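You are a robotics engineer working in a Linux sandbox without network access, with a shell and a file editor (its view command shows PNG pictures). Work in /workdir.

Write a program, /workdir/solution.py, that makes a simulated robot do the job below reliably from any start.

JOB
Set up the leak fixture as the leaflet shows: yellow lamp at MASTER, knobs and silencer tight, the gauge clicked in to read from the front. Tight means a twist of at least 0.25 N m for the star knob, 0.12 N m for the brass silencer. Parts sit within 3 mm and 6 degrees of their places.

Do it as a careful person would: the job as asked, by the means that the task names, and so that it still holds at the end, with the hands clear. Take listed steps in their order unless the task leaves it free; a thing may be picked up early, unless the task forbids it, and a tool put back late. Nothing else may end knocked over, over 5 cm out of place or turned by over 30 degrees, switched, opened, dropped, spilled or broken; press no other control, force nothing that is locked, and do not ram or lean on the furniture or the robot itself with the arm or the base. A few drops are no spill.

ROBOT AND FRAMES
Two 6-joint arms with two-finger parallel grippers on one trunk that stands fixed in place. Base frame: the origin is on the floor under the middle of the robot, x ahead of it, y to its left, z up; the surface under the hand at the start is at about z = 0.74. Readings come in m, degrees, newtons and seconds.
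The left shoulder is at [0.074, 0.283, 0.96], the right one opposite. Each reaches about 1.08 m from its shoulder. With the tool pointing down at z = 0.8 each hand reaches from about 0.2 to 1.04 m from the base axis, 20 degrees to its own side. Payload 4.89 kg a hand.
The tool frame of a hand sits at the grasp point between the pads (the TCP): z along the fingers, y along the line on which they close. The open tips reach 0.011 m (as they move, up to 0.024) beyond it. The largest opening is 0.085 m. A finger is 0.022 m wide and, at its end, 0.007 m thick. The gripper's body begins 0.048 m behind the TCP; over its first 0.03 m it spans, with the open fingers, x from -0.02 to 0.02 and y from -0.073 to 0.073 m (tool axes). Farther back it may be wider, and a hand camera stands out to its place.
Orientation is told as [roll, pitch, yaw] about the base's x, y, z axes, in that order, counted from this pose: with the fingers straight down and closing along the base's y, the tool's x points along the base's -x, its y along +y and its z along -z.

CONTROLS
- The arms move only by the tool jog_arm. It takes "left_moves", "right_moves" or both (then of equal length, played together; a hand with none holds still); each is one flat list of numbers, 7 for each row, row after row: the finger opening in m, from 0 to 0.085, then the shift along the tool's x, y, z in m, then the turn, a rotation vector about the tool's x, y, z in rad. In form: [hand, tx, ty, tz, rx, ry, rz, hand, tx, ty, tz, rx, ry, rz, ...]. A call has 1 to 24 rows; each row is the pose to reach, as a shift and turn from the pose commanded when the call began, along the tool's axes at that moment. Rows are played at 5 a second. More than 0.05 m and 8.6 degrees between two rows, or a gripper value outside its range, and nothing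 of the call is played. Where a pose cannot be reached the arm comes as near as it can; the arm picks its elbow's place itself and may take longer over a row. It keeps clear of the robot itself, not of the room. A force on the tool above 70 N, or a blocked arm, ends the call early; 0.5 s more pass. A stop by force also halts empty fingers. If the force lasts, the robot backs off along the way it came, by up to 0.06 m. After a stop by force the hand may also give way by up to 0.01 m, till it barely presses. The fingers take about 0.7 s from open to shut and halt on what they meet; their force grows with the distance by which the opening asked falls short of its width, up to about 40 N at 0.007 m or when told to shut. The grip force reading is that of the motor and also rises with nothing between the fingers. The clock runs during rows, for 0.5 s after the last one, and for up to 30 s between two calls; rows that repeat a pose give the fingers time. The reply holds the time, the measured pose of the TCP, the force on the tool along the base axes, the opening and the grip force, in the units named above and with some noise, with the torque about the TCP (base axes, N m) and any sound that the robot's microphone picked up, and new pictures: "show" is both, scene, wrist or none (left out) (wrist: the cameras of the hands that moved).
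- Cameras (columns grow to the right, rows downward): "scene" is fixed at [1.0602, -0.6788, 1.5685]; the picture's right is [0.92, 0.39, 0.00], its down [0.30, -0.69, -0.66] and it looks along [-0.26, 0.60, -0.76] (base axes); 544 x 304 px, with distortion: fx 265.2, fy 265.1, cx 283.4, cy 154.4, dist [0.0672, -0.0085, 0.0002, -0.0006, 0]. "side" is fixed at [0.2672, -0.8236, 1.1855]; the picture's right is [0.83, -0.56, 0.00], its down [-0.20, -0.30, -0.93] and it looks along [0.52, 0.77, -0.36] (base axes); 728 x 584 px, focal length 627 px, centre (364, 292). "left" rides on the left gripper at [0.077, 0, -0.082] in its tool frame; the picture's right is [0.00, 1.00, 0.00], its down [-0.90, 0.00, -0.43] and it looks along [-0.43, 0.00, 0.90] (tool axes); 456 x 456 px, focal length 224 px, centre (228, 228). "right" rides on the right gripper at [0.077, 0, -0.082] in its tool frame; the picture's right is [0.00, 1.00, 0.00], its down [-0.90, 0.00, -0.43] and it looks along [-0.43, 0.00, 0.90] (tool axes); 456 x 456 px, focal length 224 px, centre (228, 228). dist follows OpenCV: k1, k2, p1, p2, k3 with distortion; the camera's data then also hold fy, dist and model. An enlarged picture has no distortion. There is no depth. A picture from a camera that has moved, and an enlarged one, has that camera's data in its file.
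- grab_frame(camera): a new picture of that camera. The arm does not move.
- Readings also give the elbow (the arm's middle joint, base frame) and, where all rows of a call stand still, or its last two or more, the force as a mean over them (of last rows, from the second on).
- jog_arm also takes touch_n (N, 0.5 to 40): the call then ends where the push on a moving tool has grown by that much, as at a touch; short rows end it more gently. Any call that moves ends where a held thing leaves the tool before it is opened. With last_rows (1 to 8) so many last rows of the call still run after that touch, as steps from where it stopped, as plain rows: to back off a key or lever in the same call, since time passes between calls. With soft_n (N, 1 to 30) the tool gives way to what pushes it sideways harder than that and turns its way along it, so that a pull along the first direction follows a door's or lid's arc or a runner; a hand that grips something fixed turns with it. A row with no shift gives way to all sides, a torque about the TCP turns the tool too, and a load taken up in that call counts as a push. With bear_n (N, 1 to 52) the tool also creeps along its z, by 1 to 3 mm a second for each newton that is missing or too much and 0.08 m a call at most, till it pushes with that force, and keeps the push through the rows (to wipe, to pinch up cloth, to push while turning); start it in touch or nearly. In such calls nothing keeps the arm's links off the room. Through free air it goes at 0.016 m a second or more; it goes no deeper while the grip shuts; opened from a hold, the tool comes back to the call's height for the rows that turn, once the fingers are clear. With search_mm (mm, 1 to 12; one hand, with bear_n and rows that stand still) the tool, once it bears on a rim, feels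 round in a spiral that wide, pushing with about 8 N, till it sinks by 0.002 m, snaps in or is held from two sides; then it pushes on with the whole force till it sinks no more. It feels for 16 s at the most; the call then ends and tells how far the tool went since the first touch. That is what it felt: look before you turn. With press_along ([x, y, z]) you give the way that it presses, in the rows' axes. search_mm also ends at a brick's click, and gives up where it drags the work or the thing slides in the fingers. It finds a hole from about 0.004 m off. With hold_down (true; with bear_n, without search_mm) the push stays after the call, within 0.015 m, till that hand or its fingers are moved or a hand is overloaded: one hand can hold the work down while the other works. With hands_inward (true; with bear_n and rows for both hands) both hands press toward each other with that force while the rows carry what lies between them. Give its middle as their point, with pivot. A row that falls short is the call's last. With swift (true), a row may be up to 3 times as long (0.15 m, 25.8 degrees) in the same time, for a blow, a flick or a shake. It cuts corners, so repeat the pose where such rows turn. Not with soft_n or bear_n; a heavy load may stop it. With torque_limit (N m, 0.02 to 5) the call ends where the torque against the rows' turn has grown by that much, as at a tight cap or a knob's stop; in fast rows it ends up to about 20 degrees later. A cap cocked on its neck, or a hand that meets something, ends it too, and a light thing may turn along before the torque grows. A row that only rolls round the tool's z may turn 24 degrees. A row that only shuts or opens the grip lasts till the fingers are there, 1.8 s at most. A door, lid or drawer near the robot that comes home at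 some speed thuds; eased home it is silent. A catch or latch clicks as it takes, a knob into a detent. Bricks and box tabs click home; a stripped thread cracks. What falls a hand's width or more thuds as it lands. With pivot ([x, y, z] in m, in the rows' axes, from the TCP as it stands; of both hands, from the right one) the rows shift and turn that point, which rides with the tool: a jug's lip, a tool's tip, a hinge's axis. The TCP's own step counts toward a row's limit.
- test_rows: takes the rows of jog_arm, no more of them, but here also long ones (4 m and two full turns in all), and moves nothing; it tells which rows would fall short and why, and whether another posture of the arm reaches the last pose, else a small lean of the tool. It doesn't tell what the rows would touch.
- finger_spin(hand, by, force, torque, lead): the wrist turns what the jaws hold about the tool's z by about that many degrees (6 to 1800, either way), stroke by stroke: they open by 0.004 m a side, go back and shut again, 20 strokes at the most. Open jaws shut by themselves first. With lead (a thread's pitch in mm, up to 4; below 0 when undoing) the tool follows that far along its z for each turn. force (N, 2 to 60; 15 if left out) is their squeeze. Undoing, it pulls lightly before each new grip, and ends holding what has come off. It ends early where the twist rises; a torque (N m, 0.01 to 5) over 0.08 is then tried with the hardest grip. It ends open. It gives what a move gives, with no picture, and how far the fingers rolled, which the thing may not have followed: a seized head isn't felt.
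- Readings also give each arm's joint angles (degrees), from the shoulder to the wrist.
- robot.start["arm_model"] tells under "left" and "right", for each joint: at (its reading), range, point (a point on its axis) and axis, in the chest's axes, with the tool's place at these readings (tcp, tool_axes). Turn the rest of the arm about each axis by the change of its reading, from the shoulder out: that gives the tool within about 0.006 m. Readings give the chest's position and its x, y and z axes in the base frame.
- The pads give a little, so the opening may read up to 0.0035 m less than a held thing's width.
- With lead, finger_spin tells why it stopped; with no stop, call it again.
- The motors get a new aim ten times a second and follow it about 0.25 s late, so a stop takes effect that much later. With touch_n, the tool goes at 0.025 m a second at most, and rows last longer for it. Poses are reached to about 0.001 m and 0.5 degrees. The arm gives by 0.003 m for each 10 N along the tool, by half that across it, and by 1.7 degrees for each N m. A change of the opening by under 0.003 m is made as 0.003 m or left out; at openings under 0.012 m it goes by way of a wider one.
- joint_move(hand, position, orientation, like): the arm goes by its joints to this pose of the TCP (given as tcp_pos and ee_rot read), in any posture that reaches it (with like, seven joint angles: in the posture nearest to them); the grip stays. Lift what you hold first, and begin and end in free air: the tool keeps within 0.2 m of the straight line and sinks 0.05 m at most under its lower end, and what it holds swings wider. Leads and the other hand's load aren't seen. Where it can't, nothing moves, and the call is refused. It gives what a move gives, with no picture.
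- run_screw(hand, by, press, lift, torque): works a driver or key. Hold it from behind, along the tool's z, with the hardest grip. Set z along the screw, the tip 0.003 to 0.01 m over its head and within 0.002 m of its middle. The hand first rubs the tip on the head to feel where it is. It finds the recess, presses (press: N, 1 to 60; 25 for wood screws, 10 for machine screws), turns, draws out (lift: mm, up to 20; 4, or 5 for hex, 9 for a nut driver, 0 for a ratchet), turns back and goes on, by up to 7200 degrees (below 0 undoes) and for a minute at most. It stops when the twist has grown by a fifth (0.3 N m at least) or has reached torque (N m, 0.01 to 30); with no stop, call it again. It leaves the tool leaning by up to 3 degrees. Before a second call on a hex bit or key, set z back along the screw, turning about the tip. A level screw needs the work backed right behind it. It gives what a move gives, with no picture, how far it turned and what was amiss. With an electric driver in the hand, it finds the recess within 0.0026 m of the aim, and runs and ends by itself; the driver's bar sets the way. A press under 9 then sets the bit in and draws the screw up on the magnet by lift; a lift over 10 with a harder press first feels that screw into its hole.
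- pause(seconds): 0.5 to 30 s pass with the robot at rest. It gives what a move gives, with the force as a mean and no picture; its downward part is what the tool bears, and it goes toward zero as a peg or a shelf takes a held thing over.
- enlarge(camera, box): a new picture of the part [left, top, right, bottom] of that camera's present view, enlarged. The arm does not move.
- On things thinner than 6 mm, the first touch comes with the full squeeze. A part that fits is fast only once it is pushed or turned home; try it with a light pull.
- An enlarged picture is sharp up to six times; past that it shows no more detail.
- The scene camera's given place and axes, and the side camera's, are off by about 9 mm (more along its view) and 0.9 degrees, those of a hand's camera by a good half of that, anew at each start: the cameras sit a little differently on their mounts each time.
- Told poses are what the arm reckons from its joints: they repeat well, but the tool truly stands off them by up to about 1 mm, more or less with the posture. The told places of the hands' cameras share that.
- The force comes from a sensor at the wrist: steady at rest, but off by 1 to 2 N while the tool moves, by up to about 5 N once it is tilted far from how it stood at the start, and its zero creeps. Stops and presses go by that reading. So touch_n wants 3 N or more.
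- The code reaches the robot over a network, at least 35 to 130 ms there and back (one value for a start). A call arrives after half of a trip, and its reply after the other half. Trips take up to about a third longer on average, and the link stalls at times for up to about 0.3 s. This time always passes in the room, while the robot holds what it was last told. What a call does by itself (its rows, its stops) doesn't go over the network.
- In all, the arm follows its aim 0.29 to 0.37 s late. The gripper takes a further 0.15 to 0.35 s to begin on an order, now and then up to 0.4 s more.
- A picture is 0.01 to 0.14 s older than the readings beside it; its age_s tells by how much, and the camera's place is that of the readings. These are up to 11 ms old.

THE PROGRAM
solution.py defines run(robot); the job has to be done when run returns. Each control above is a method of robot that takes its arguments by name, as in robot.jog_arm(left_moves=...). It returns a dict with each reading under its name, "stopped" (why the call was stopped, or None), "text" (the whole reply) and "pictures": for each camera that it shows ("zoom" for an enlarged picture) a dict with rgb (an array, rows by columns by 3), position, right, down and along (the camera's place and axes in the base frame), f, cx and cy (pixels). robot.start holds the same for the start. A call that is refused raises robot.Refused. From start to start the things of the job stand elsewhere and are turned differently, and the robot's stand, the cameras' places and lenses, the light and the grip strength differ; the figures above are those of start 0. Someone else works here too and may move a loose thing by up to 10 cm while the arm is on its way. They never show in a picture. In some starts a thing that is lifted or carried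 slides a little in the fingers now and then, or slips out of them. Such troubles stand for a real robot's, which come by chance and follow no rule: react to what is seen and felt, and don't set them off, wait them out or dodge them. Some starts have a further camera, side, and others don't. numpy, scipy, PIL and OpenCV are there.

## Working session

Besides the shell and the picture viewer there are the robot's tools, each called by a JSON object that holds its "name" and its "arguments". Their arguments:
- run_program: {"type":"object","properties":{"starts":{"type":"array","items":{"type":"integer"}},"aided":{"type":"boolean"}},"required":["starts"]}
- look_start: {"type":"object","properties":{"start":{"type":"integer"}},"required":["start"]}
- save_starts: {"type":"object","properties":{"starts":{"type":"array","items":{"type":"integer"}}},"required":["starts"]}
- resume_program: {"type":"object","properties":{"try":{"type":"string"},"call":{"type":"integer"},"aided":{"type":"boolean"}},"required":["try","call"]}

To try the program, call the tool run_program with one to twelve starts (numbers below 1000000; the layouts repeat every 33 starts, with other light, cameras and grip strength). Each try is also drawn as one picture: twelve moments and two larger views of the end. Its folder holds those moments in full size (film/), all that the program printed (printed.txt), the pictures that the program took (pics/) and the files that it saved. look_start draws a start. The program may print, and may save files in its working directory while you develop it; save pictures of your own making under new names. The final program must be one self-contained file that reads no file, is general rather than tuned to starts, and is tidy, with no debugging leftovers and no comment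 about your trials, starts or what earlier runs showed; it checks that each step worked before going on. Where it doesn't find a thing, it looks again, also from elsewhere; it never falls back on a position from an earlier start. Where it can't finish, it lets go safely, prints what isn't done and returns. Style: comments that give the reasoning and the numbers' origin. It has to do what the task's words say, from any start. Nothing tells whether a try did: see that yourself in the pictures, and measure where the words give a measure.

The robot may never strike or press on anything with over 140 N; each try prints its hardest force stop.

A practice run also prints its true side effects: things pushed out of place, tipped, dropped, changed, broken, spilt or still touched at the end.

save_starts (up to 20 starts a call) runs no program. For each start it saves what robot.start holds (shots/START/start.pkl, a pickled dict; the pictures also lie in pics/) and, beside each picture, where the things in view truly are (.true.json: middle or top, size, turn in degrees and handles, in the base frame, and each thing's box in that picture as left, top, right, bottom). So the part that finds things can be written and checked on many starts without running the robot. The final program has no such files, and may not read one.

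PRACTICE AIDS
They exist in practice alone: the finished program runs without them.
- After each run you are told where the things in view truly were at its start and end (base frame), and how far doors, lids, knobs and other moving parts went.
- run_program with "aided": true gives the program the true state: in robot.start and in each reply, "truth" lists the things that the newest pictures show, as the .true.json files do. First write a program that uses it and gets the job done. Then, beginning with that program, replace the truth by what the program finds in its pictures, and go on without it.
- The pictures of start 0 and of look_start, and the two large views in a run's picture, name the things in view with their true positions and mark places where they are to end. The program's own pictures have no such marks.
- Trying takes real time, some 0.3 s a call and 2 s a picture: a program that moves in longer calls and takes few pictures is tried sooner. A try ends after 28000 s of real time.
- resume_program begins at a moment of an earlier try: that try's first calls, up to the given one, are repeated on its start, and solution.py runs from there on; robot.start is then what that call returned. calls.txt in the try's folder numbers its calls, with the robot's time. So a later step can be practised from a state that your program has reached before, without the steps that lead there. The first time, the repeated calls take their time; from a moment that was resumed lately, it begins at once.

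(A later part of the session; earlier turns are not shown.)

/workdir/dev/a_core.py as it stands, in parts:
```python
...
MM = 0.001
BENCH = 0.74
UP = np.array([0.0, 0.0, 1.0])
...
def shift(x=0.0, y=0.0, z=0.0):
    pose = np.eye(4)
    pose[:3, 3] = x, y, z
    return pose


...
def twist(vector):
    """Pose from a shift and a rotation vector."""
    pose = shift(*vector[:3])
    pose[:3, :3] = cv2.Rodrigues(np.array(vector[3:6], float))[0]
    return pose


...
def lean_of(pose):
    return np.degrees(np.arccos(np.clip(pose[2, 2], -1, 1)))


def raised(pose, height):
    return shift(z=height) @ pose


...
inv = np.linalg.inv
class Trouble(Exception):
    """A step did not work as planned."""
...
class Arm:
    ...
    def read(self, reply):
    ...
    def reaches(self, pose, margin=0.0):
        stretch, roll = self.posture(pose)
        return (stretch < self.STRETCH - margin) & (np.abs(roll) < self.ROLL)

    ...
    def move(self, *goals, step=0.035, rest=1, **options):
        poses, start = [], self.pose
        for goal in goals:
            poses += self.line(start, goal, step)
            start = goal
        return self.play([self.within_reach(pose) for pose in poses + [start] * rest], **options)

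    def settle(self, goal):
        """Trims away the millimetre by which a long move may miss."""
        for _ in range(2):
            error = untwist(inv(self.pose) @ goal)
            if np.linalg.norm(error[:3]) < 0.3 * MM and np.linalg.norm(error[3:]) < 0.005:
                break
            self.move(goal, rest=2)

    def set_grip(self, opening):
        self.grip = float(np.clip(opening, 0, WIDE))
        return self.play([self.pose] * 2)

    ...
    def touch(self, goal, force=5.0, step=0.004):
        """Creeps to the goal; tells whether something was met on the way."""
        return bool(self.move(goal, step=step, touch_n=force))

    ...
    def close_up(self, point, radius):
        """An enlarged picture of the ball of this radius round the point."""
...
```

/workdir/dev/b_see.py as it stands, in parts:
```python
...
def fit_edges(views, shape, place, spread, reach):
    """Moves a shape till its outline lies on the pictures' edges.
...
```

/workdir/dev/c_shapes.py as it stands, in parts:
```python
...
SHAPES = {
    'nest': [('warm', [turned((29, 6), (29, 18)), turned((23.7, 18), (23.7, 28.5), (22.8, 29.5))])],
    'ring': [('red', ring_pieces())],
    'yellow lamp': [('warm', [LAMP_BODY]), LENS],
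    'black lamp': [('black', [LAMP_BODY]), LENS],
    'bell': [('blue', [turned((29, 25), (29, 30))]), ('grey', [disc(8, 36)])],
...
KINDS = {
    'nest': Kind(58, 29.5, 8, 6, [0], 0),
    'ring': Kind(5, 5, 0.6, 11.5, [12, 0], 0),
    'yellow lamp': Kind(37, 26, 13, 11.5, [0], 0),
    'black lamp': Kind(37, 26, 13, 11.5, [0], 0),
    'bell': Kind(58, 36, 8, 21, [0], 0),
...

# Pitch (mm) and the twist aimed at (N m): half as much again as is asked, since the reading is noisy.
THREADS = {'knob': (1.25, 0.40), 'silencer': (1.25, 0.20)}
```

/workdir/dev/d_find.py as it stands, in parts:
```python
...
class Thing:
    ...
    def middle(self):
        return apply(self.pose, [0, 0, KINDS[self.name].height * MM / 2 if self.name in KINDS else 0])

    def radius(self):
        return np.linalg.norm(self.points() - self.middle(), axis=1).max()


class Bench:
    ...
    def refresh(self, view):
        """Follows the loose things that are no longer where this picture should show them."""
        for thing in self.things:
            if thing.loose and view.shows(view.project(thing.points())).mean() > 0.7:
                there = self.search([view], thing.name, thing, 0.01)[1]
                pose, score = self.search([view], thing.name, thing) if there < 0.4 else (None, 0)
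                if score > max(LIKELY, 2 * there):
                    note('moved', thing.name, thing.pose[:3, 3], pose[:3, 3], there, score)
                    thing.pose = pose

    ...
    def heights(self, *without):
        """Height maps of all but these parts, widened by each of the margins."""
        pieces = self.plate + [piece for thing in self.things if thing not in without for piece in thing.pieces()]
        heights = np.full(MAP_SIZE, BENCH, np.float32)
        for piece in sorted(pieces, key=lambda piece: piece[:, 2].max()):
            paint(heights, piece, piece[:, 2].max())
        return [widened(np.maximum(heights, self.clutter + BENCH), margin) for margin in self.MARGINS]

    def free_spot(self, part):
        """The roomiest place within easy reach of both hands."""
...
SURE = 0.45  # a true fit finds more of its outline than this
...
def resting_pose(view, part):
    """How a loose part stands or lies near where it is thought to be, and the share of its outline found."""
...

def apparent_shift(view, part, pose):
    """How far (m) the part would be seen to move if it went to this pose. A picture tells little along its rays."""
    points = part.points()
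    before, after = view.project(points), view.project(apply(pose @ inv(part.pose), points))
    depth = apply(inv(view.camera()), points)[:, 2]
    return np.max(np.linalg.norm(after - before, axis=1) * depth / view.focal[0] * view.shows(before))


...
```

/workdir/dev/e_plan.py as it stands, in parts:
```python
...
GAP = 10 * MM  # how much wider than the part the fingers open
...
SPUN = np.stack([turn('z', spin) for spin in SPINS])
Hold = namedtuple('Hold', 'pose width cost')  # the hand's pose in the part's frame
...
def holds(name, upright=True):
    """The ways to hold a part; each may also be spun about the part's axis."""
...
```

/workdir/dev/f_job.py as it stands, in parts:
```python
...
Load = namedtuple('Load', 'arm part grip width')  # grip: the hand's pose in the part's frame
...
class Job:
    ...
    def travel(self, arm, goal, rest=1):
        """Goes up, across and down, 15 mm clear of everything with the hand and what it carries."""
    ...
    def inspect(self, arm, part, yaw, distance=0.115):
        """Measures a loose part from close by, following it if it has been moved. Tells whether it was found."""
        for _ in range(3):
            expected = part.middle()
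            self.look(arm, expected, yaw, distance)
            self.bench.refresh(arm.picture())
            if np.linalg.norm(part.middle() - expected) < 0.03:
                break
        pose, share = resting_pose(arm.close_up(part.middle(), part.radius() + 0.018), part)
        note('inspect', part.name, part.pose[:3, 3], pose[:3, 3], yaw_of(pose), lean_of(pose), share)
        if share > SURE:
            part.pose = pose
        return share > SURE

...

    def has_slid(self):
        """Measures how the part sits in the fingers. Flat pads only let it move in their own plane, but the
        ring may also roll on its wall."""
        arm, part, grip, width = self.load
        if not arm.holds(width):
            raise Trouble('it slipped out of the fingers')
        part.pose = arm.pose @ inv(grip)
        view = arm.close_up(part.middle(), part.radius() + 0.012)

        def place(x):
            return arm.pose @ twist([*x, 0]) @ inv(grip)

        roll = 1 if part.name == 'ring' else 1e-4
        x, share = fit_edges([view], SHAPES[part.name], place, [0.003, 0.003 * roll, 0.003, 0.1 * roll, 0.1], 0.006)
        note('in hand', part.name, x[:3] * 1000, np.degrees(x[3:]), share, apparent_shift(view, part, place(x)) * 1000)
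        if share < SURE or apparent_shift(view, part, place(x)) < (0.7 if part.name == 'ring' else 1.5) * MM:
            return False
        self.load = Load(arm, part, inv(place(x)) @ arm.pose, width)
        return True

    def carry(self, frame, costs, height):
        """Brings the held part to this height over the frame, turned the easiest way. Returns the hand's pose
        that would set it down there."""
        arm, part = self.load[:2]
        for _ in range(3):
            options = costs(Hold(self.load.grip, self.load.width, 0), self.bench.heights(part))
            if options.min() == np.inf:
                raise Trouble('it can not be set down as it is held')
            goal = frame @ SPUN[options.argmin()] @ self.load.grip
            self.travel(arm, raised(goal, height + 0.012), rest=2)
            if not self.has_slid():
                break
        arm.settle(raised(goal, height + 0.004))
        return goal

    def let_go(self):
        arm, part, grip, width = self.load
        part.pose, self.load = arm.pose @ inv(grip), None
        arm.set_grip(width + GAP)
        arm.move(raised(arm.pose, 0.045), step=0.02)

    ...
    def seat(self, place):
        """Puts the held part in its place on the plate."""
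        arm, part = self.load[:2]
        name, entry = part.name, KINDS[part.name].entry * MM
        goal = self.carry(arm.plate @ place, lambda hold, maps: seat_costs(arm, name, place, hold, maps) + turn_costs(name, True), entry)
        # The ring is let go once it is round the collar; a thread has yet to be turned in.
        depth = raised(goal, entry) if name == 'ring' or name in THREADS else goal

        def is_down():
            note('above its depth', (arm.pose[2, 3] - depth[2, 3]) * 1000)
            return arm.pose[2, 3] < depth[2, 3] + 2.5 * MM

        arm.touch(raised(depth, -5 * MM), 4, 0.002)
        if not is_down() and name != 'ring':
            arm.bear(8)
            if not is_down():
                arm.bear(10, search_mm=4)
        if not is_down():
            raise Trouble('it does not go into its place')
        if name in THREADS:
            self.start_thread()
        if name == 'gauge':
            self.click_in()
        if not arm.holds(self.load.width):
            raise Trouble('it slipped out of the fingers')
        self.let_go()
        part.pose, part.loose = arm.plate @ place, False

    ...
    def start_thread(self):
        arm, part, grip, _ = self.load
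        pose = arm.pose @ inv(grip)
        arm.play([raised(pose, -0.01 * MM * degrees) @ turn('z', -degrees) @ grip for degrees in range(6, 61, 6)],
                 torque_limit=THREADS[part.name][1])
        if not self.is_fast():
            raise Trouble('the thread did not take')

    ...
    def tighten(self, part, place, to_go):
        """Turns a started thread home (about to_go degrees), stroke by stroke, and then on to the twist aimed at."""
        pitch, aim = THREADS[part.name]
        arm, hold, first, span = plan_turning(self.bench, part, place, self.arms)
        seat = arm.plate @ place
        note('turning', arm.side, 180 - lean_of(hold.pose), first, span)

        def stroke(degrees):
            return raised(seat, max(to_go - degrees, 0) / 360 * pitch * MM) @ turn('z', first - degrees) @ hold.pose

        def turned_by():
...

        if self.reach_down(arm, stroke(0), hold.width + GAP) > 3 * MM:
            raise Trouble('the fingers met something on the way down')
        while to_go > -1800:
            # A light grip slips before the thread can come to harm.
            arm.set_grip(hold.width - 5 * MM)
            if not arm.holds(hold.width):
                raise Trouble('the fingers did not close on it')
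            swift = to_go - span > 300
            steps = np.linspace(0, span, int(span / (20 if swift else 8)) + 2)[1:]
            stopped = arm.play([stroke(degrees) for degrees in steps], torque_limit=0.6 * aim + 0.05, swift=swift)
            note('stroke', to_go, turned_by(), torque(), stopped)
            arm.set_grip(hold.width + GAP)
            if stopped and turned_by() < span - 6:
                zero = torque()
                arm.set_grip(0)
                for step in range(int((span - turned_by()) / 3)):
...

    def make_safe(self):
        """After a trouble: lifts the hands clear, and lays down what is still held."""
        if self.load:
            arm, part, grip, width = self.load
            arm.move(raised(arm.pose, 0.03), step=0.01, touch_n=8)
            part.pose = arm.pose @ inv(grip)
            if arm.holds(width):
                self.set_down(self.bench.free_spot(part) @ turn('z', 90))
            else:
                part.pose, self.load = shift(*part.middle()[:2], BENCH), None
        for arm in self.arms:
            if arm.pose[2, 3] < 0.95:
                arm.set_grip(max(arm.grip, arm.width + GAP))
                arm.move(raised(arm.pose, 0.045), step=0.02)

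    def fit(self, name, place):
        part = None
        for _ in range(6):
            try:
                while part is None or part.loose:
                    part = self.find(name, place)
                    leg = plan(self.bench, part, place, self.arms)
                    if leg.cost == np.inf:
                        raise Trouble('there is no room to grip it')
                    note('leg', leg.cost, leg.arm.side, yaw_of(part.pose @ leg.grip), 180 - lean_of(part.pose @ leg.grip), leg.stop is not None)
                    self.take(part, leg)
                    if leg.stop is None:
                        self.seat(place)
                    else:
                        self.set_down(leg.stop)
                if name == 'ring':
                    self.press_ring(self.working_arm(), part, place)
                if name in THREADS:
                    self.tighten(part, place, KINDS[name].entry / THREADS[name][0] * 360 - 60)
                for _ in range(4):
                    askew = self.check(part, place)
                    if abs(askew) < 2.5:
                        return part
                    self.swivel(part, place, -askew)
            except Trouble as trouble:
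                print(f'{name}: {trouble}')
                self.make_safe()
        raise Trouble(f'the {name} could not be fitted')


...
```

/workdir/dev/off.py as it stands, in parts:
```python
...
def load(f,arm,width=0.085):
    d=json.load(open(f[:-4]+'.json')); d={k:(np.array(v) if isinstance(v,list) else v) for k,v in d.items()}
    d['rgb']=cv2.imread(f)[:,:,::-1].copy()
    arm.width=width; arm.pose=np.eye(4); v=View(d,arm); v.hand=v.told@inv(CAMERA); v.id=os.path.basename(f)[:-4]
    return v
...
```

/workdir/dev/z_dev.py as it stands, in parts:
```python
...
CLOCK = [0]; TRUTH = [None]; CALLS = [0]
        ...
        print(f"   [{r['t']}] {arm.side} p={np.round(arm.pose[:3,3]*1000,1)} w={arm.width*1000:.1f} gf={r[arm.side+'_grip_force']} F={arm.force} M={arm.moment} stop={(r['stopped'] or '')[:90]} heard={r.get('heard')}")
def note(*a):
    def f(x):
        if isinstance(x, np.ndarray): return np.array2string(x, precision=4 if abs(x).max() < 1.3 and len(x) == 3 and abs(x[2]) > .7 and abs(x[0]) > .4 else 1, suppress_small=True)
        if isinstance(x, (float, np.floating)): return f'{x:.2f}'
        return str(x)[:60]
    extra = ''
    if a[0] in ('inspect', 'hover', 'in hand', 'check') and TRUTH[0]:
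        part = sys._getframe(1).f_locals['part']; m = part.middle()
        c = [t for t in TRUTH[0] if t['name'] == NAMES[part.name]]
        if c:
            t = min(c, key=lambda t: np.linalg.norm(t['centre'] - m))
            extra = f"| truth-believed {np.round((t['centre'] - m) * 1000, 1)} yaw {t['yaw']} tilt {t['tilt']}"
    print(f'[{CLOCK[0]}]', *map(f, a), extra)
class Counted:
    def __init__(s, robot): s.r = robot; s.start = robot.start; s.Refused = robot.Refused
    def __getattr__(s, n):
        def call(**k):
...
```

View /tmp/a.png

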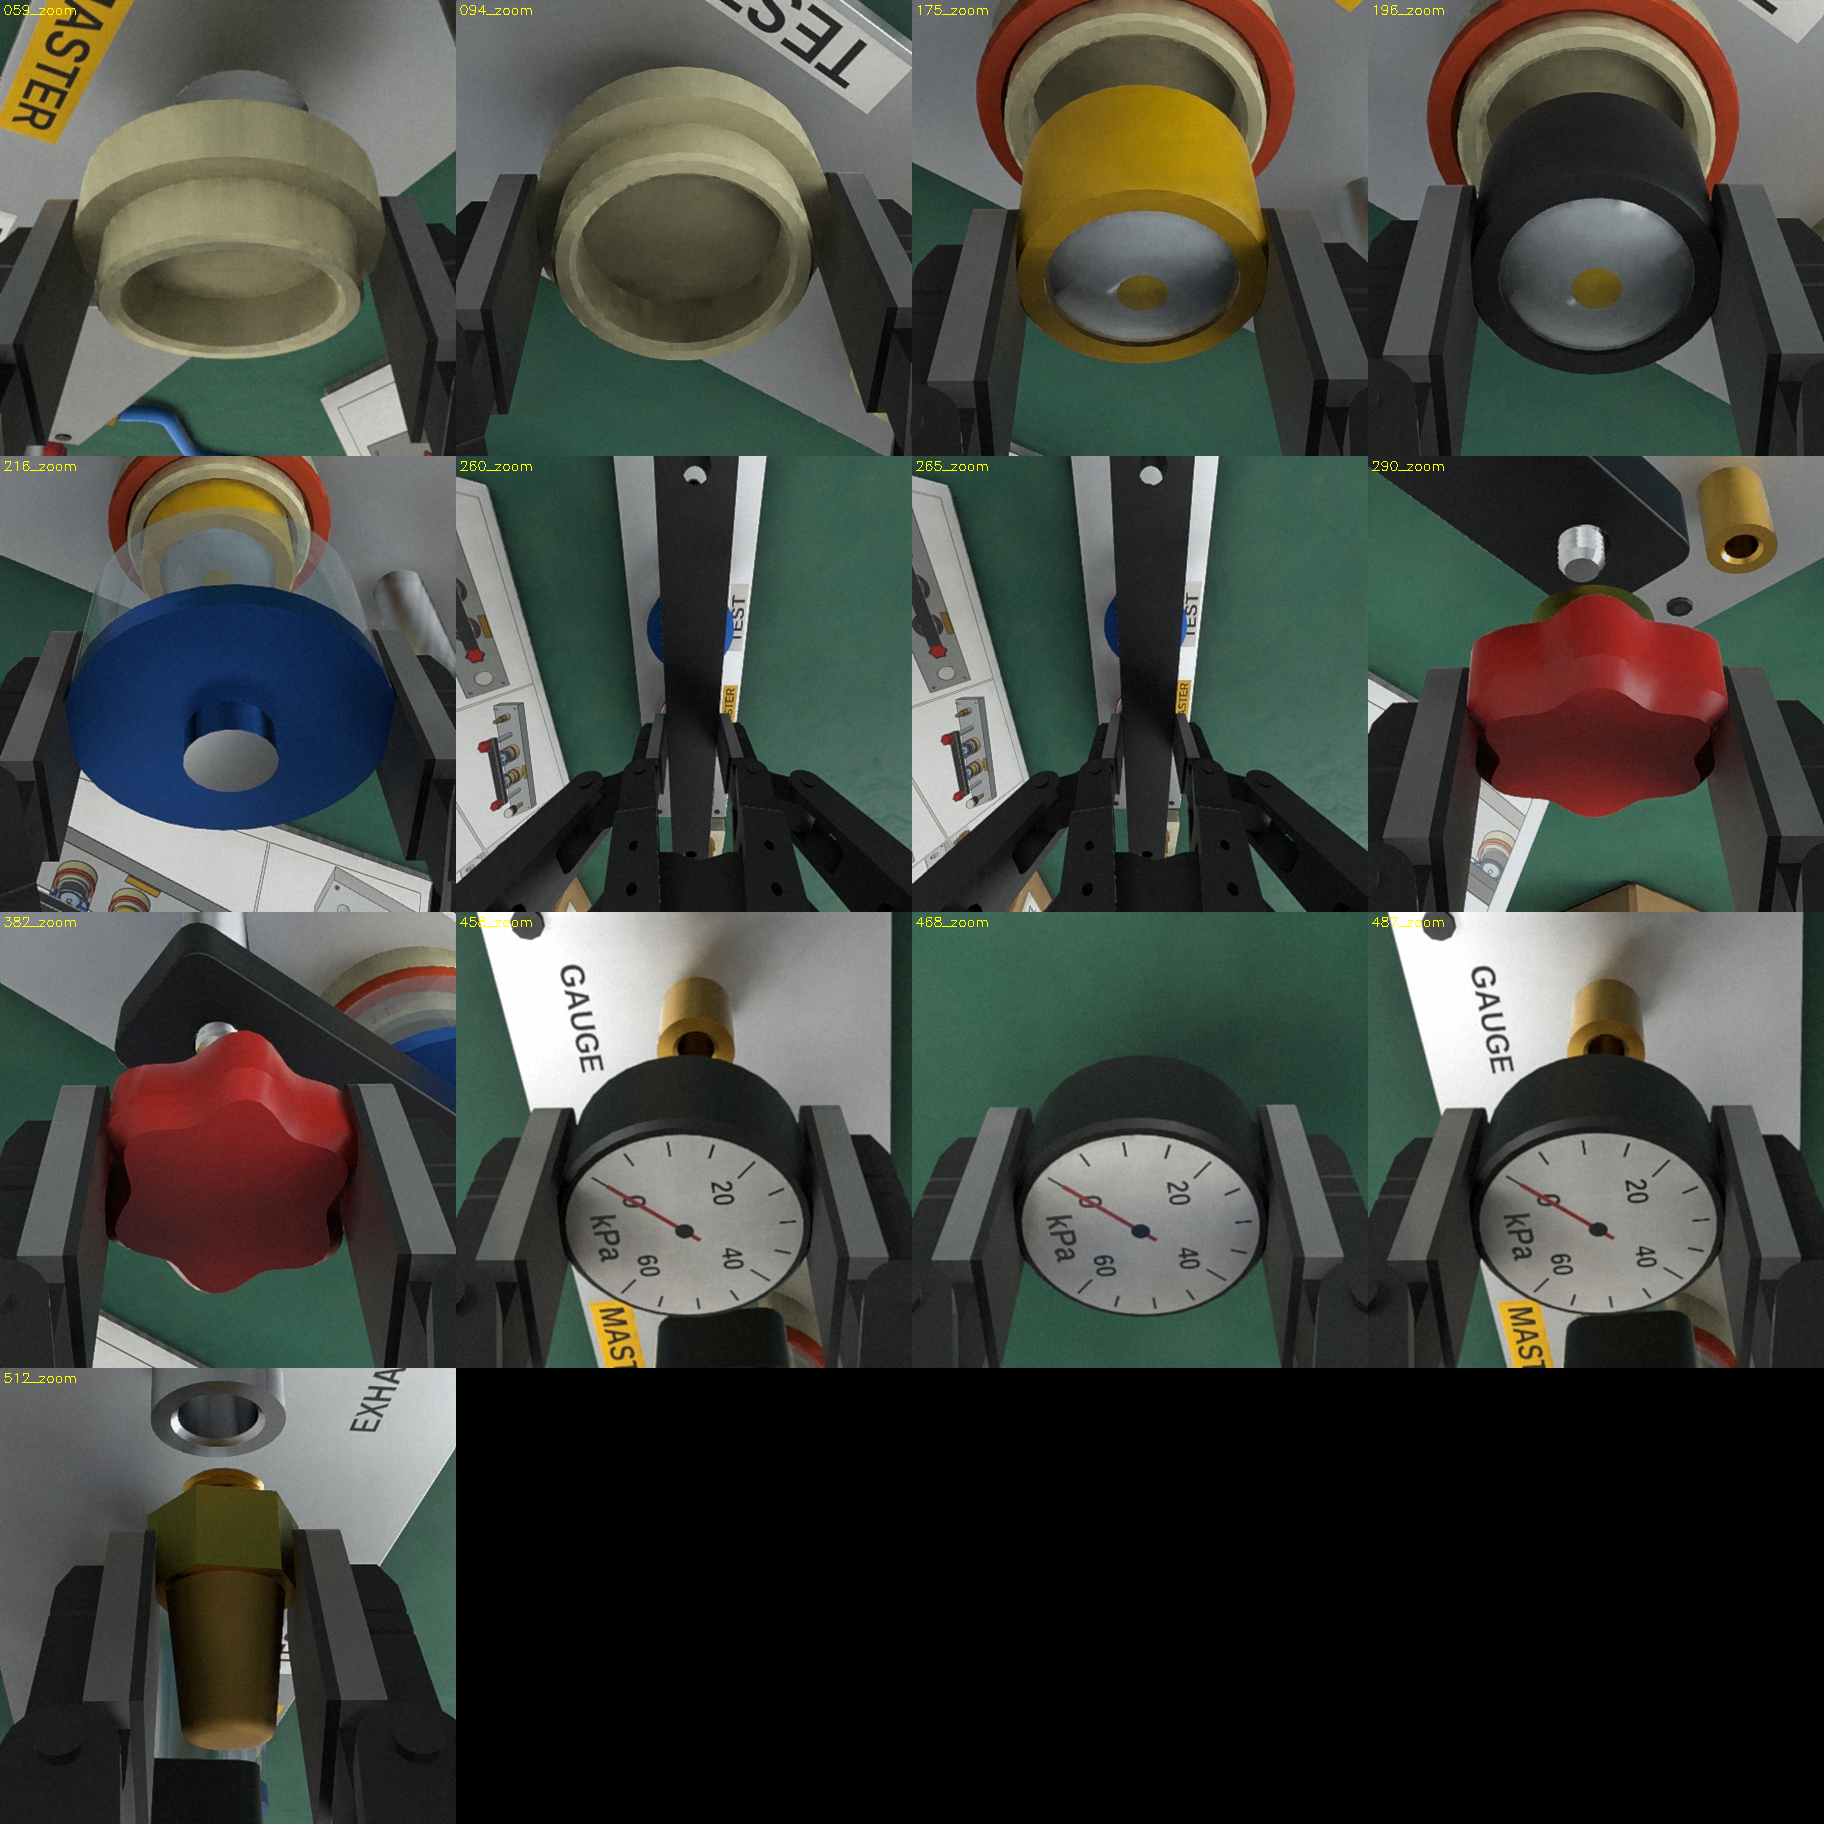

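```bash
cd /workdir/dev && df -h /workdir | tail -1 && cat > ed.py <<'E'
def sub(f,a,b):
    s=open(f).read(); assert s.count(a)==1,(f,s.count(a),a); open(f,'w').write(s.replace(a,b))
def between(f,a,b,new):
    s=open(f).read(); i=s.index(a); j=s.index(b,i) if b else len(s); open(f,'w').write(s[:i]+new+s[j:])
E
python3 - <<'E'
from ed import *
between('c_shapes.py','# Pitch (mm)',None,'''# Pitch and travel from the first bite to the seat (mm), and the twist aimed at (N m): half as much again
# as is asked, since the reading is noisy.
Thread = namedtuple('Thread', 'pitch travel aim')
THREADS = {'knob': Thread(1.25, 5.8, 0.40), 'silencer': Thread(1.25, 3.6, 0.20)}
''')
sub('d_find.py',"            if thing.loose and view.shows","            if thing.loose and thing.name in KINDS and view.shows")
sub('d_find.py','''def apparent_shift(''','''def aloft(name):
    """A part's shape as seen off the bench: there it casts no close shadow, and the bar's holes show what is behind."""
    return [('dark' if channel == 'black' else channel, pieces) for channel, pieces in SHAPES[name] if channel != 'dark']


def held_pose(view, part):
    """How a held part truly sits. Flat pads only let it move in their own plane; but as they shut, a part with
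    corners may turn, and the ring may roll on its wall."""
    hand, part_in_hand = view.hand, inv(view.hand) @ part.pose

    def place(x):
        return hand @ twist([*x[:5], 0]) @ part_in_hand @ twist([0, 0, 0, 0, 0, x[5]])

    roll, spin = (1 if free else 1e-4 for free in (part.name == 'ring', KINDS[part.name].corners == 6))
    x, share = fit_edges([view], aloft(part.name), place, [0.002, 0.003 * roll, 0.004, 0.1 * roll, 0.05, 0.2 * spin], 0.007)
    return place([*x[:5], 0]), share


def apparent_shift(''')
between('f_job.py','    def has_slid(self):','    def let_go(self):','''    def has_slid(self):
        """Looks whether the part has moved in the fingers, and if so notes how it is held now."""
        arm, part, grip, width = self.load
        if not arm.holds(width):
            raise Trouble('it slipped out of the fingers')
        part.pose = arm.pose @ inv(grip)
        view = arm.close_up(part.middle(), part.radius() + 0.012)
        pose, share = held_pose(view, part)
        note('in hand', part.name, (Thing(part.name, pose).middle() - part.middle()) * 1000, lean_of(pose), share, apparent_shift(view, part, pose) * 1000)
        if share < SURE or apparent_shift(view, part, pose) < (0.7 if part.name == 'ring' else 1.5) * MM:
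            return False
        self.load = Load(arm, part, inv(pose) @ arm.pose, width)
        return True

    def carry(self, frame, costs, height):
        """Brings the held part to this height over the frame, turned the easiest way. Returns the hand's pose
        that would set it down there."""
        arm, part = self.load[:2]
        options = costs(Hold(self.load.grip, self.load.width, 0), self.bench.heights(part))
        if options.min() == np.inf:
            raise Trouble('there is no room to set it down')
        frame = frame @ SPUN[options.argmin()]
        for _ in range(3):
            self.travel(arm, raised(frame @ self.load.grip, height + 0.012), rest=2)
            if not self.has_slid():
                break
        goal = frame @ self.load.grip
        if not arm.reaches(goal, -0.004):
            raise Trouble('it has slid too far')
        arm.settle(raised(goal, height + 0.004))
        return goal

''')
sub('f_job.py','''        # The ring is let go once it is round the collar; a thread has yet to be turned in.
        depth = raised(goal, entry) if name == 'ring' or name in THREADS else goal
''','''        # The ring is let go at the top of the collar, a thread has yet to be turned in, and the gauge to be clicked in.
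        short = THREADS[name].travel if name in THREADS else {'ring': KINDS[name].entry, 'gauge': 3}.get(name, 0)
        depth = raised(goal, short * MM)
''')
sub('f_job.py','torque_limit=THREADS[part.name][1])','torque_limit=THREADS[part.name].aim)')
sub('f_job.py','pitch, aim = THREADS[part.name]','pitch, _, aim = THREADS[part.name]')
sub('f_job.py','KINDS[name].entry / THREADS[name][0] * 360 - 60','THREADS[name].travel / THREADS[name].pitch * 360 - 60')
sub('f_job.py','swift = to_go - span > 300','swift = to_go - span > 200')
between('f_job.py','    def make_safe(self):','    def fit(self','''    def make_safe(self):
        """After a trouble: lays down what is still held, and lifts the hands clear."""
        if self.load:
            arm, part, grip, width = self.load
            fast = arm.move(raised(arm.pose, KINDS[part.name].entry * MM + 0.012), step=0.004, touch_n=10)
            part.pose = arm.pose @ inv(grip)
            if not arm.holds(width):
                part.pose, self.load = shift(*part.middle()[:2], BENCH), None
            elif fast:
                self.let_go()
            else:
                spot = self.bench.free_spot(part)[:3, 3] - [*part.middle()[:2], part.pose[2, 3]]
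                self.travel(arm, shift(*spot + 0.02 * UP) @ arm.pose)
                arm.touch(raised(arm.pose, -0.03), 3.5, 0.002)
                self.let_go()
        for arm in self.arms:
            if arm.pose[2, 3] < 0.95:
                arm.set_grip(max(arm.grip, arm.width + GAP))
                arm.move(raised(arm.pose, 0.045), step=0.02)

''')
sub('z_dev.py','''        c = [t for t in TRUTH[0]''','''        L = sys._getframe(1).f_locals; v = L.get('view')
        c = [t for t in TRUTH[0]''')
sub('z_dev.py','''tilt {t['tilt']}"
''','''tilt {t['tilt']}"
            if v is not None:
                d = {k: x for k, x in vars(v).items() if k not in ('arm', 'layers')}; d['rgb'] = np.uint8(d['rgb'])
                pickle.dump(dict(what=a[0], name=part.name, view=d, side=v.arm.side, pose=part.pose, truth=t, t=CLOCK[0]), open('fit%04d.pkl' % CALLS[0], 'wb'))
''')
sub('f_job.py','''        pose, share = resting_pose(arm.close_up(part.middle(), part.radius() + 0.018), part)
''','''        view = arm.close_up(part.middle(), part.radius() + 0.018)
        pose, share = resting_pose(view, part)
''')
sub('z_dev.py',"if isinstance(x, np.ndarray): return np.array2string(x, precision=4 if abs(x).max() < 1.3 and len(x) == 3 and abs(x[2]) > .7 and abs(x[0]) > .4 else 1, suppress_small=True)",
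 "if isinstance(x, np.ndarray): return np.array2string(x, precision=4 if a[0] in ('found', 'inspect', 'plate', 'moved', 'hunt') and abs(x).max() < 1.3 else 1, suppress_small=True)")
sub('z_dev.py',"def note(*a):\n","def note(*a):\n    if a[0] in ('fingers',) or a[0] == 'holds' and abs(a[1] - a[2]) < 2.2: return\n")
E
echo "Job.tighten = lambda *a: None" > fast.py; ./mk fast.py
```

```text
/dev/vda        252G  2.0G   80G   3% /
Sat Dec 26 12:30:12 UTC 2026
```

{"name": "run_program", "arguments": {"starts": [0,2,3,4], "aided": true}}

```text
start 0: the program ran to its end; ended at 635 s after 345 calls; force stops 0; side effects: none; picture: runs/017_start0/film.png
truly, at the start (base frame, m): nylon nest middle [0.688, 0.089, 0.755], turned -48.0 degrees; seal ring middle [0.62, -0.272, 0.754], turned -68.0 degrees; master marker lamp middle [0.791, -0.125, 0.753], turned 44.0 degrees; test bell middle [0.682, 0.253, 0.758], turned 165.0 degrees; nylon nest middle [0.809, 0.134, 0.755], turned 166.0 degrees; seal ring middle [0.654, -0.356, 0.754], turned -68.0 degrees; marker lamp middle [0.779, -0.019, 0.753], turned -91.0 degrees; test bell middle [0.94, 0.416, 0.758], turned 127.0 degrees; clamp bar middle [0.609, -0.088, 0.747], turned -157.0 degrees; star knob middle [0.927, -0.342, 0.752], turned -75.0 degrees; star knob middle [0.962, -0.419, 0.752], turned -118.0 degrees; pressure gauge middle [0.809, 0.294, 0.767], turned -39.0 degrees; brass silencer middle [0.91, 0.185, 0.751], turned 162.0 degrees; seal rest middle [0.637, -0.314, 0.746], turned -68.0 degrees; fittings holder middle [0.8, 0.268, 0.75], turned -109.0 degrees
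truly, at the end (base frame, m): nylon nest middle [0.89, -0.095, 0.77], turned -36.0 degrees; seal ring middle [0.889, -0.006, 0.776], turned -87.0 degrees; master marker lamp middle [0.89, -0.006, 0.787], turned 62.0 degrees; test bell middle [0.891, -0.095, 0.797], turned 141.0 degrees; nylon nest middle [0.89, -0.005, 0.77], turned 118.0 degrees; seal ring middle [0.89, -0.095, 0.776], turned -43.0 degrees; marker lamp middle [0.89, -0.096, 0.787], turned -72.0 degrees; test bell middle [0.89, -0.004, 0.797], turned 85.0 degrees; clamp bar middle [0.891, -0.049, 0.822], turned -90.0 degrees; star knob middle [0.89, 0.062, 0.847], turned -73.0 degrees; star knob middle [0.89, -0.162, 0.847], turned -131.0 degrees; pressure gauge middle [0.89, 0.125, 0.791], turned -90.0 degrees; brass silencer middle [0.91, 0.185, 0.751], turned 162.0 degrees; fittings holder middle [0.8, 0.268, 0.75], turned -109.0 degrees; leaflet middle [1.137, -0.023, 0.873], turned -89.0 degrees; seal rest middle [0.637, -0.314, 0.746], turned -68.0 degrees
 depth 1.46 
[532.9] above its depth 1.46 
   [537.0] right p=[ 890.1 -161.5  867.5] w=36.0 gf=39.5 F=[0.4 1.7 0.1] M=[-0.05  0.1   0.02] stop=stopped in row 4 (right hand): the force on the tool changed by as much as was asked; the  heard=None
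[537.0] pull True 0.00 
[543.6] check knob [-0.1  0.8  7.1] [-0.5  0.3 19. ] 0.89 0 3.63 | truth-believed [0.1 0.8 6.4] yaw -131.0 tilt 0
[543.6] ===== gauge 175 
STATE 11 call 290
[553.4] inspect gauge [0.812 0.294 0.746] [0.8092 0.2937 0.746 ] 51.00 0.00 0.93 | truth-believed [-3. -0.  0.] yaw -39.0 tilt 0
[553.4] leg 6.33 left -9.00 0.00 False 
[558.1] hover gauge [0.  0.4 0. ] 0.00 0.85 | truth-believed [-0.2  0.3  0. ] yaw -39.0 tilt 0
[571.8] in hand gauge [ 0.4 -0.7 -1.1] 0.61 0.79 0.60 | truth-believed [ 0.1  0.4 -0.2] yaw -90.0 tilt 0
   [576.4] left p=[890.7 124.8 825.1] w=41.6 gf=38.8 F=[-0.3  0.6 -0.8] M=[-0.05  0.07 -0.01] stop=stopped in row 6 (left hand): the force on the tool changed by as much as was asked; the c heard=None
[576.4] above its depth 8.68 
[579.0] above its depth -1.62 
[579.0] above its depth -1.62 
   [581.0] left p=[890.3 124.6 813.7] w=41.6 gf=39.0 F=[-6.05  1.82 18.95] M=[0.03 0.25 0.03] stop= heard=snap
[587.8] check gauge [ 0.4 -0.7 -0.6] [-0.4 -0.3  0. ] 0.97 -0.00 0.32 | truth-believed [-0.2  0.3 -0.3] yaw -90.0 tilt 0
[587.8] ===== silencer -175 
STATE 12 call 314
[594.7] inspect silencer [0.912 0.176 0.754] [0.9281 0.1777 0.751 ] 161.14 90.00 0.82 | truth-believed [ -2.   9. -22.] yaw 162.0 tilt 90
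silencer: there is no room to grip it
[603.7] inspect silencer [0.9281 0.1777 0.751 ] [0.9283 0.1782 0.751 ] 161.55 90.00 0.93 | truth-believed [-0.1  1.2  0. ] yaw 162.0 tilt 90
silencer: there is no room to grip it
[610.6] inspect silencer [0.9283 0.1782 0.751 ] [0.9281 0.1781 0.751 ] 161.72 90.00 0.98 | truth-believed [-0.3  0.8  0. ] yaw 162.0 tilt 90
silencer: there is no room to grip it
[617.3] inspect silencer [0.9281 0.1781 0.751 ] [0.9282 0.1781 0.751 ] 161.62 90.00 0.97 | truth-believed [-0.1  0.9  0. ] yaw 162.0 tilt 90
silencer: there is no room to grip it
[624.1] inspect silencer [0.9282 0.1781 0.751 ] [0.9281 0.1782 0.751 ] 161.67 90.00 0.94 | truth-believed [-0.2  0.9  0. ] yaw 162.0 tilt 90
silencer: there is no room to grip it
[631.2] inspect silencer [0.9281 0.1782 0.751 ] [0.9284 0.1783 0.751 ] 161.64 90.00 0.95 | truth-believed [-0.   0.9  0. ] yaw 162.0 tilt 90
silencer: there is no room to grip it
Stopped: the silencer could not be fitted. Not done: silencer

start 2: the program ran to its end; ended at 603 s after 339 calls; force stops 0; side effects: none; picture: runs/017_start2/film.png
truly, at the start (base frame, m): nylon nest middle [0.579, 0.332, 0.755], turned 16.0 degrees; seal ring middle [0.66, -0.325, 0.754], turned -79.0 degrees; master marker lamp middle [0.738, -0.166, 0.753], turned 4.0 degrees; test bell middle [0.914, 0.375, 0.758], turned -97.0 degrees; nylon nest middle [0.568, 0.082, 0.755], turned 76.0 degrees; seal ring middle [0.676, -0.414, 0.754], turned -79.0 degrees; marker lamp middle [0.783, 0.054, 0.753], turned 166.0 degrees; test bell middle [0.731, -0.066, 0.758], turned 129.0 degrees; clamp bar middle [0.631, -0.234, 0.747], turned -5.0 degrees; star knob middle [0.751, -0.327, 0.752], turned -96.0 degrees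; star knob middle [0.809, -0.369, 0.752], turned -102.0 degrees; pressure gauge middle [0.806, 0.335, 0.767], turned -16.0 degrees; brass silencer middle [0.811, 0.271, 0.773], turned -86.0 degrees; seal rest middle [0.668, -0.37, 0.746], turned -79.0 degrees
truly, at the end (base frame, m): nylon nest middle [0.89, -0.005, 0.77], turned -38.0 degrees; seal ring middle [0.891, -0.004, 0.776], turned -37.0 degrees; master marker lamp middle [0.89, -0.004, 0.787], turned 21.0 degrees; test bell middle [0.89, -0.005, 0.797], turned -139.0 degrees; nylon nest middle [0.89, -0.095, 0.77], turned 81.0 degrees; seal ring middle [0.89, -0.094, 0.776], turned -32.0 degrees; marker lamp middle [0.89, -0.095, 0.787], turned 178.0 degrees; test bell middle [0.889, -0.095, 0.797], turned 141.0 degrees; clamp bar middle [0.89, -0.049, 0.822], turned 90.0 degrees; star knob middle [0.89, 0.062, 0.847], turned -89.0 degrees; star knob middle [0.89, -0.162, 0.847], turned -120.0 degrees; pressure gauge middle [0.89, 0.125, 0.791], turned -90.0 degrees; brass silencer middle [0.89, -0.225, 0.791], turned -78.0 degrees; seal rest middle [0.668, -0.37, 0.746], turned -79.0 degrees; fittings holder middle [0.808, 0.307, 0.75], turned -86.0 degrees
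3.6] in hand gauge [0.2 1.6 1.2] 0.98 0.46 0.74 | truth-believed [-0.3  2.2  1.4] yaw -90.0 tilt 1
   [508.0] left p=[891.  124.8 827.5] w=41.5 gf=35.3 F=[-0.9  0.1  0.3] M=[-0.09 -0.11  0.01] stop=stopped in row 6 (left hand): the force on the tool changed by as much as was asked; the c heard=None
[508.0] above its depth 9.27 
[510.5] above its depth 9.27 
   [514.7] left p=[889.6 123.5 815. ] w=41.5 gf=34.8 F=[-1.85  0.07  6.02] M=[-0.03  0.    0.  ] stop=stopped in row 4 (left hand): it sank and bears again, or is held from two sides; the comm heard=None
[515.8] above its depth -3.23 
   [517.6] left p=[889.7 123.2 813.2] w=41.5 gf=34.7 F=[-4.39  1.51 17.36] M=[ 0.04  0.15 -0.06] stop= heard=snap
[524.4] check gauge [ 0.1 -0.8 -0.1] [-0.3 -0.1  0. ] 0.96 1.00 0.60 | truth-believed [-0.7 -0.4 -0.3] yaw -90.0 tilt 0
[524.4] ===== silencer -175 
STATE 12 call 297
[529.3] inspect silencer [0.812 0.272 0.754] [0.8115 0.2715 0.754 ] 33.71 0.00 1.00 | truth-believed [-1. -1.  0.] yaw -86.0 tilt 0
[529.3] leg 13.02 left -2.29 0.00 True 
[533.0] hover silencer [ 0.4 -0.2  0. ] -0.06 1.00 | truth-believed [-0.5 -0.5  0. ] yaw -86.0 tilt 0
[543.1] in hand silencer [-2.   0.9  2.3] 1.96 0.92 0.61 | truth-believed [-1.   0.7 -0.4] yaw -108.0 tilt 0
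   [547.9] left p=[6.602e+02 1.000e-01 7.711e+02] w=21.1 gf=34.5 F=[-0.7  0.5  0.3] M=[-0.09 -0.08  0.02] stop=stopped in row 8 (left hand): the force on the tool changed by as much as was asked; the c heard=None
[562.4] inspect silencer [0.6603 0.0002 0.7397] [0.659  0.0012 0.74  ] 12.14 0.00 0.86 | truth-believed [-1.2  0.8  0.3] yaw -108.0 tilt 0
[562.4] leg 7.01 right 24.14 0.00 False 
[566.2] hover silencer [ 0.2 -0.   0. ] -0.06 0.94 | truth-believed [-0.  -0.2  0. ] yaw -108.0 tilt 0
[580.1] in hand silencer [-0.3  0.6 -0.2] 0.63 0.34 0.49 | truth-believed [-0.2 -0.1  0.4] yaw -18.0 tilt 0
   [584.4] right p=[ 890.2 -224.8  803.7] w=21.1 gf=34.8 F=[-0.4 -0.2 -0.5] M=[ 0.08 -0.1   0.  ] stop=stopped in row 5 (right hand): the force on the tool changed by as much as was asked; the  heard=None
[584.4] above its depth 0.21 
[584.4] above its depth 0.21 
   [588.6] right p=[ 889.9 -224.8  803.5] w=21.1 gf=35.3 F=[-1.8  0.1 -0.8] M=[ 0.   -0.14  0.02] stop=stopped in row 5 (right hand): the force on the tool changed by as much as was asked; the  heard=None
[588.6] pull True 0.00 
[594.8] check silencer [-0.1  0.3  2.3] [-0.9  0.6 40.7] 0.76 0 1.82 | truth-believed [-0.  -0.5  3.6] yaw -78.0 tilt 0
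The fixture is set up.

start 3: the program ran to its end; ended at 719 s after 370 calls; force stops 0; side effects: none; picture: runs/017_start3/film.png
truly, at the start (base frame, m): nylon nest middle [0.638, 0.197, 0.755], turned 124.0 degrees; seal ring middle [0.684, -0.191, 0.754], turned -122.0 degrees; master marker lamp middle [0.794, -0.075, 0.753], turned 7.0 degrees; test bell middle [0.655, 0.335, 0.758], turned -129.0 degrees; nylon nest middle [0.81, 0.187, 0.755], turned -49.0 degrees; seal ring middle [0.636, -0.267, 0.754], turned -122.0 degrees; marker lamp middle [0.813, 0.063, 0.753], turned -55.0 degrees; test bell middle [0.794, 0.306, 0.758], turned 115.0 degrees; clamp bar middle [0.623, 0.011, 0.747], turned 159.0 degrees; star knob middle [0.795, -0.392, 0.752], turned -76.0 degrees; star knob middle [0.928, -0.38, 0.752], turned -104.0 degrees; pressure gauge middle [0.991, 0.43, 0.761], turned -48.0 degrees; brass silencer middle [0.95, 0.275, 0.773], turned -118.0 degrees; seal rest middle [0.66, -0.229, 0.746], turned -122.0 degrees
truly, at the end (base frame, m): nylon nest middle [0.94, 0.045, 0.77], turned 70.0 degrees; seal ring middle [0.939, 0.046, 0.776], turned -117.0 degrees; master marker lamp middle [0.939, 0.046, 0.787], turned -17.0 degrees; test bell middle [0.94, 0.046, 0.797], turned -177.0 degrees; nylon nest middle [0.94, -0.045, 0.77], turned -19.0 degrees; seal ring middle [0.94, -0.045, 0.776], turned -115.0 degrees; marker lamp middle [0.94, -0.045, 0.787], turned -31.0 degrees; test bell middle [0.94, -0.045, 0.797], turned 67.0 degrees; clamp bar middle [0.941, 0.0, 0.822], turned 90.0 degrees; star knob middle [0.94, -0.112, 0.847], turned -79.0 degrees; star knob middle [0.94, 0.112, 0.847], turned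 -95.0 degrees; pressure gauge middle [0.94, 0.175, 0.791], turned -89.0 degrees; brass silencer middle [0.94, -0.175, 0.791], turned -109.0 degrees; seal rest middle [0.66, -0.229, 0.746], turned -122.0 degrees
0.9904 0.4297 0.74  ] 42.00 0.00 0.99 | truth-believed [-1. -0. -6.] yaw -48.0 tilt 0
[586.1] leg 7.72 left -12.00 10.00 False 
[590.7] hover gauge [0.9 0.3 0. ] 0.00 0.95 | truth-believed [0.6 0.3 0. ] yaw -48.0 tilt 0
[604.1] in hand gauge [ 0.2 -0.3 -1.2] 0.73 0.48 1.00 | truth-believed [-0.7  0.3 -1.2] yaw -90.0 tilt 0
   [608.4] left p=[940.4 176.4 827.9] w=41.6 gf=43.1 F=[ 1.1 -1.1  1.4] M=[0.07 0.13 0.03] stop=stopped in row 5 (left hand): the force on the tool changed by as much as was asked; the c heard=None
[608.4] above its depth 9.75 
[611.0] above its depth 4.25 
[629.9] above its depth -1.25 
   [631.8] left p=[939.6 174.9 815.2] w=41.3 gf=43.3 F=[11.88  6.59 18.66] M=[ 0.07  0.25 -0.03] stop= heard=snap
[638.9] check gauge [-0.1 -1.4 -0.4] [-0.4 -0.3 -0. ] 0.85 1.00 1.12 | truth-believed [-0.2 -0.8 -0.5] yaw -89.0 tilt 0
[638.9] ===== silencer -175 
STATE 12 call 329
[642.9] inspect silencer [0.95  0.276 0.754] [0.9506 0.2752 0.754 ] 2.69 0.00 0.84 | truth-believed [-0. -1.  0.] yaw -118.0 tilt 0
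[642.9] leg 15.69 left -3.31 0.00 True 
[647.1] hover silencer [ 0.2 -0.4  0. ] 0.06 0.89 | truth-believed [-0.6 -0.2  0. ] yaw -118.0 tilt 0
[658.0] in hand silencer [-2.5  1.1  2.7] 3.03 0.57 1.09 | truth-believed [-1.   0.2 -0.3] yaw -138.0 tilt 1
   [662.6] left p=[660.3   0.  771.7] w=21.6 gf=44.2 F=[ 1.2 -0.5  1.3] M=[0.06 0.15 0.04] stop=stopped in row 7 (left hand): the force on the tool changed by as much as was asked; the c heard=None
[677.4] inspect silencer [0.6603 0.0001 0.7403] [0.6599 0.     0.74  ] 42.01 0.00 0.99 | truth-believed [-0.3 -0.  -0.3] yaw -139.0 tilt 0
[677.4] leg 8.71 right 24.01 0.00 False 
[681.2] hover silencer [-0.1  0.   0. ] 0.05 0.91 | truth-believed [ 0.1 -0.   0. ] yaw -139.0 tilt 0
[694.5] in hand silencer [-0.1  0.3 -0.4] 0.89 0.36 0.19 | truth-believed [ 0.3 -0.3  0.1] yaw -49.0 tilt 1
   [698.9] right p=[ 939.9 -175.3  803.1] w=20.8 gf=43.4 F=[-0.6  0.1  0.4] M=[-0.02 -0.13  0.03] stop=stopped in row 5 (right hand): the force on the tool changed by as much as was asked; the  heard=None
[698.9] above its depth -0.22 
[698.9] above its depth -0.22 
   [703.1] right p=[ 940.  -175.2  802.9] w=20.8 gf=44.2 F=[-1.6  0.  -0.9] M=[-0.06 -0.14  0.02] stop=stopped in row 5 (right hand): the force on the tool changed by as much as was asked; the  heard=None
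[703.1] pull True 0.00 
[709.6] check silencer [0.5 0.4 1.5] [-1.   1.7 11.4] 0.74 0 2.57 | truth-believed [0.  0.1 3.7] yaw -109.0 tilt 0
The fixture is set up.

start 4: the program ran to its end; ended at 822 s after 427 calls; force stops 0; side effects: none; picture: runs/017_start4/film.png
truly, at the start (base frame, m): nylon nest middle [0.834, 0.344, 0.755], turned 92.0 degrees; seal ring middle [0.708, -0.182, 0.754], turned -79.0 degrees; master marker lamp middle [0.784, 0.002, 0.753], turned -75.0 degrees; test bell middle [0.692, 0.287, 0.758], turned -170.0 degrees; nylon nest middle [0.773, 0.18, 0.755], turned 177.0 degrees; seal ring middle [0.726, -0.271, 0.754], turned -79.0 degrees; marker lamp middle [0.757, 0.073, 0.753], turned -76.0 degrees; test bell middle [0.841, 0.581, 0.758], turned -58.0 degrees; clamp bar middle [0.601, 0.052, 0.747], turned 31.0 degrees; star knob middle [0.859, -0.244, 0.752], turned -102.0 degrees; star knob middle [0.782, -0.35, 0.752], turned -88.0 degrees; pressure gauge middle [0.8, 0.425, 0.761], turned -1.0 degrees; brass silencer middle [0.935, 0.357, 0.773], turned -91.0 degrees; seal rest middle [0.717, -0.226, 0.746], turned -79.0 degrees
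truly, at the end (base frame, m): nylon nest middle [0.89, 0.095, 0.77], turned 56.0 degrees; seal ring middle [0.89, 0.095, 0.776], turned -58.0 degrees; master marker lamp middle [0.891, 0.096, 0.787], turned -92.0 degrees; test bell middle [0.89, 0.006, 0.797], turned 166.0 degrees; nylon nest middle [0.89, 0.005, 0.77], turned 147.0 degrees; seal ring middle [0.89, 0.005, 0.776], turned -62.0 degrees; marker lamp middle [0.891, 0.006, 0.787], turned -87.0 degrees; test bell middle [0.89, 0.096, 0.797], turned -70.0 degrees; clamp bar middle [0.89, 0.05, 0.822], turned -90.0 degrees; star knob middle [0.89, 0.162, 0.847], turned -96.0 degrees; star knob middle [0.89, -0.062, 0.847], turned -84.0 degrees; pressure gauge middle [0.89, 0.225, 0.791], turned -91.0 degrees; brass silencer middle [0.89, -0.125, 0.791], turned 167.0 degrees; seal rest middle [0.717, -0.226, 0.746], turned -79.0 degrees; fittings holder middle [0.936, 0.393, 0.75], turned -91.0 degrees
n hand gauge [ 0.2 -0.5 -1.6] 1.01 0.74 1.04 | truth-believed [ 0.7  0.3 -1.3] yaw -83.0 tilt 1
   [679.9] left p=[890.  225.4 815.5] w=41.3 gf=39.8 F=[0.7 0.2 0.1] M=[-0.04  0.09 -0.01] stop=stopped in row 12 (left hand): the force on the tool changed by as much as was asked; the  heard=None
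[679.9] above its depth -0.10 
[679.9] above its depth -0.10 
   [681.9] left p=[889.8 225.2 814.2] w=41.3 gf=40.5 F=[-4.9   0.33 17.51] M=[ 0.    0.24 -0.03] stop= heard=snap
[689.0] check gauge [-0.  -1.  -0.1] [-0.5 -0.4 -0. ] 0.97 7.00 0.82 | truth-believed [-0.2 -0.7  0.5] yaw -83.0 tilt 0
[709.8] check gauge [-0.  -0.9 -0.2] [-0.7 -0.1 -0. ] 0.96 3.00 0.58 | truth-believed [-0.2 -0.7  0.5] yaw -88.0 tilt 0
[726.8] check gauge [-0.3 -0.9 -0.2] [-0.6 -0.2 -0. ] 0.97 -0.00 0.67 | truth-believed [-0.2 -0.7  0.5] yaw -91.0 tilt 0
[726.8] ===== silencer -175 
STATE 12 call 382
[732.0] inspect silencer [0.936 0.358 0.754] [0.9353 0.357  0.754 ] 29.17 0.00 1.00 | truth-believed [-1. -1.  0.] yaw -91.0 tilt 0
[732.0] leg 13.21 left 113.17 0.00 True 
[740.0] hover silencer [0.4 0.3 0. ] 0.00 1.00 | truth-believed [-0.3 -0.   0. ] yaw -91.0 tilt 0
[758.1] in hand silencer [-1.3  0.6  1.6] 0.99 0.60 0.42 | truth-believed [ 0.2  0.5 -0.4] yaw 132.0 tilt 0
   [763.2] left p=[ 6.596e+02 -3.000e-01  7.717e+02] w=21.1 gf=42.1 F=[0.9 0.4 0.1] M=[-0.08  0.12 -0.01] stop=stopped in row 8 (left hand): the force on the tool changed by as much as was asked; the c heard=None
[778.6] inspect silencer [ 0.6597 -0.0004  0.7403] [ 0.6604 -0.0004  0.74  ] 12.60 0.00 0.81 | truth-believed [ 0.4  0.4 -0.3] yaw 132.0 tilt 0
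[778.6] leg 6.61 right 24.60 0.00 False 
[782.6] hover silencer [-0.  -0.1  0. ] -0.17 0.92 | truth-believed [-0.4  0.4  0. ] yaw 132.0 tilt 0
[796.0] in hand silencer [ 0.1 -0.2 -0.6] 0.31 0.71 0.73 | truth-believed [-0.3 -0.9 -0.3] yaw -133.0 tilt 0
   [800.8] right p=[ 890.  -124.7  804.2] w=20.9 gf=41.5 F=[-0.7 -0.6 -0.1] M=[ 0.11 -0.06  0.  ] stop=stopped in row 5 (right hand): the force on the tool changed by as much as was asked; the  heard=None
[800.8] above its depth 1.13 
[800.8] above its depth 1.13 
   [805.3] right p=[ 890.2 -124.8  804. ] w=20.9 gf=41.8 F=[-0.4 -0.4 -1.5] M=[0.01 0.05 0.03] stop=stopped in row 6 (right hand): the force on the tool changed by as much as was asked; the  heard=None
[805.3] pull True 0.00 
[812.0] check silencer [ 0.9  0.2 -0.4] [-3.2  1.6 44.8] 0.73 0 2.32 | truth-believed [-0.3  0.5  4. ] yaw 167.0 tilt 0
The fixture is set up.
```

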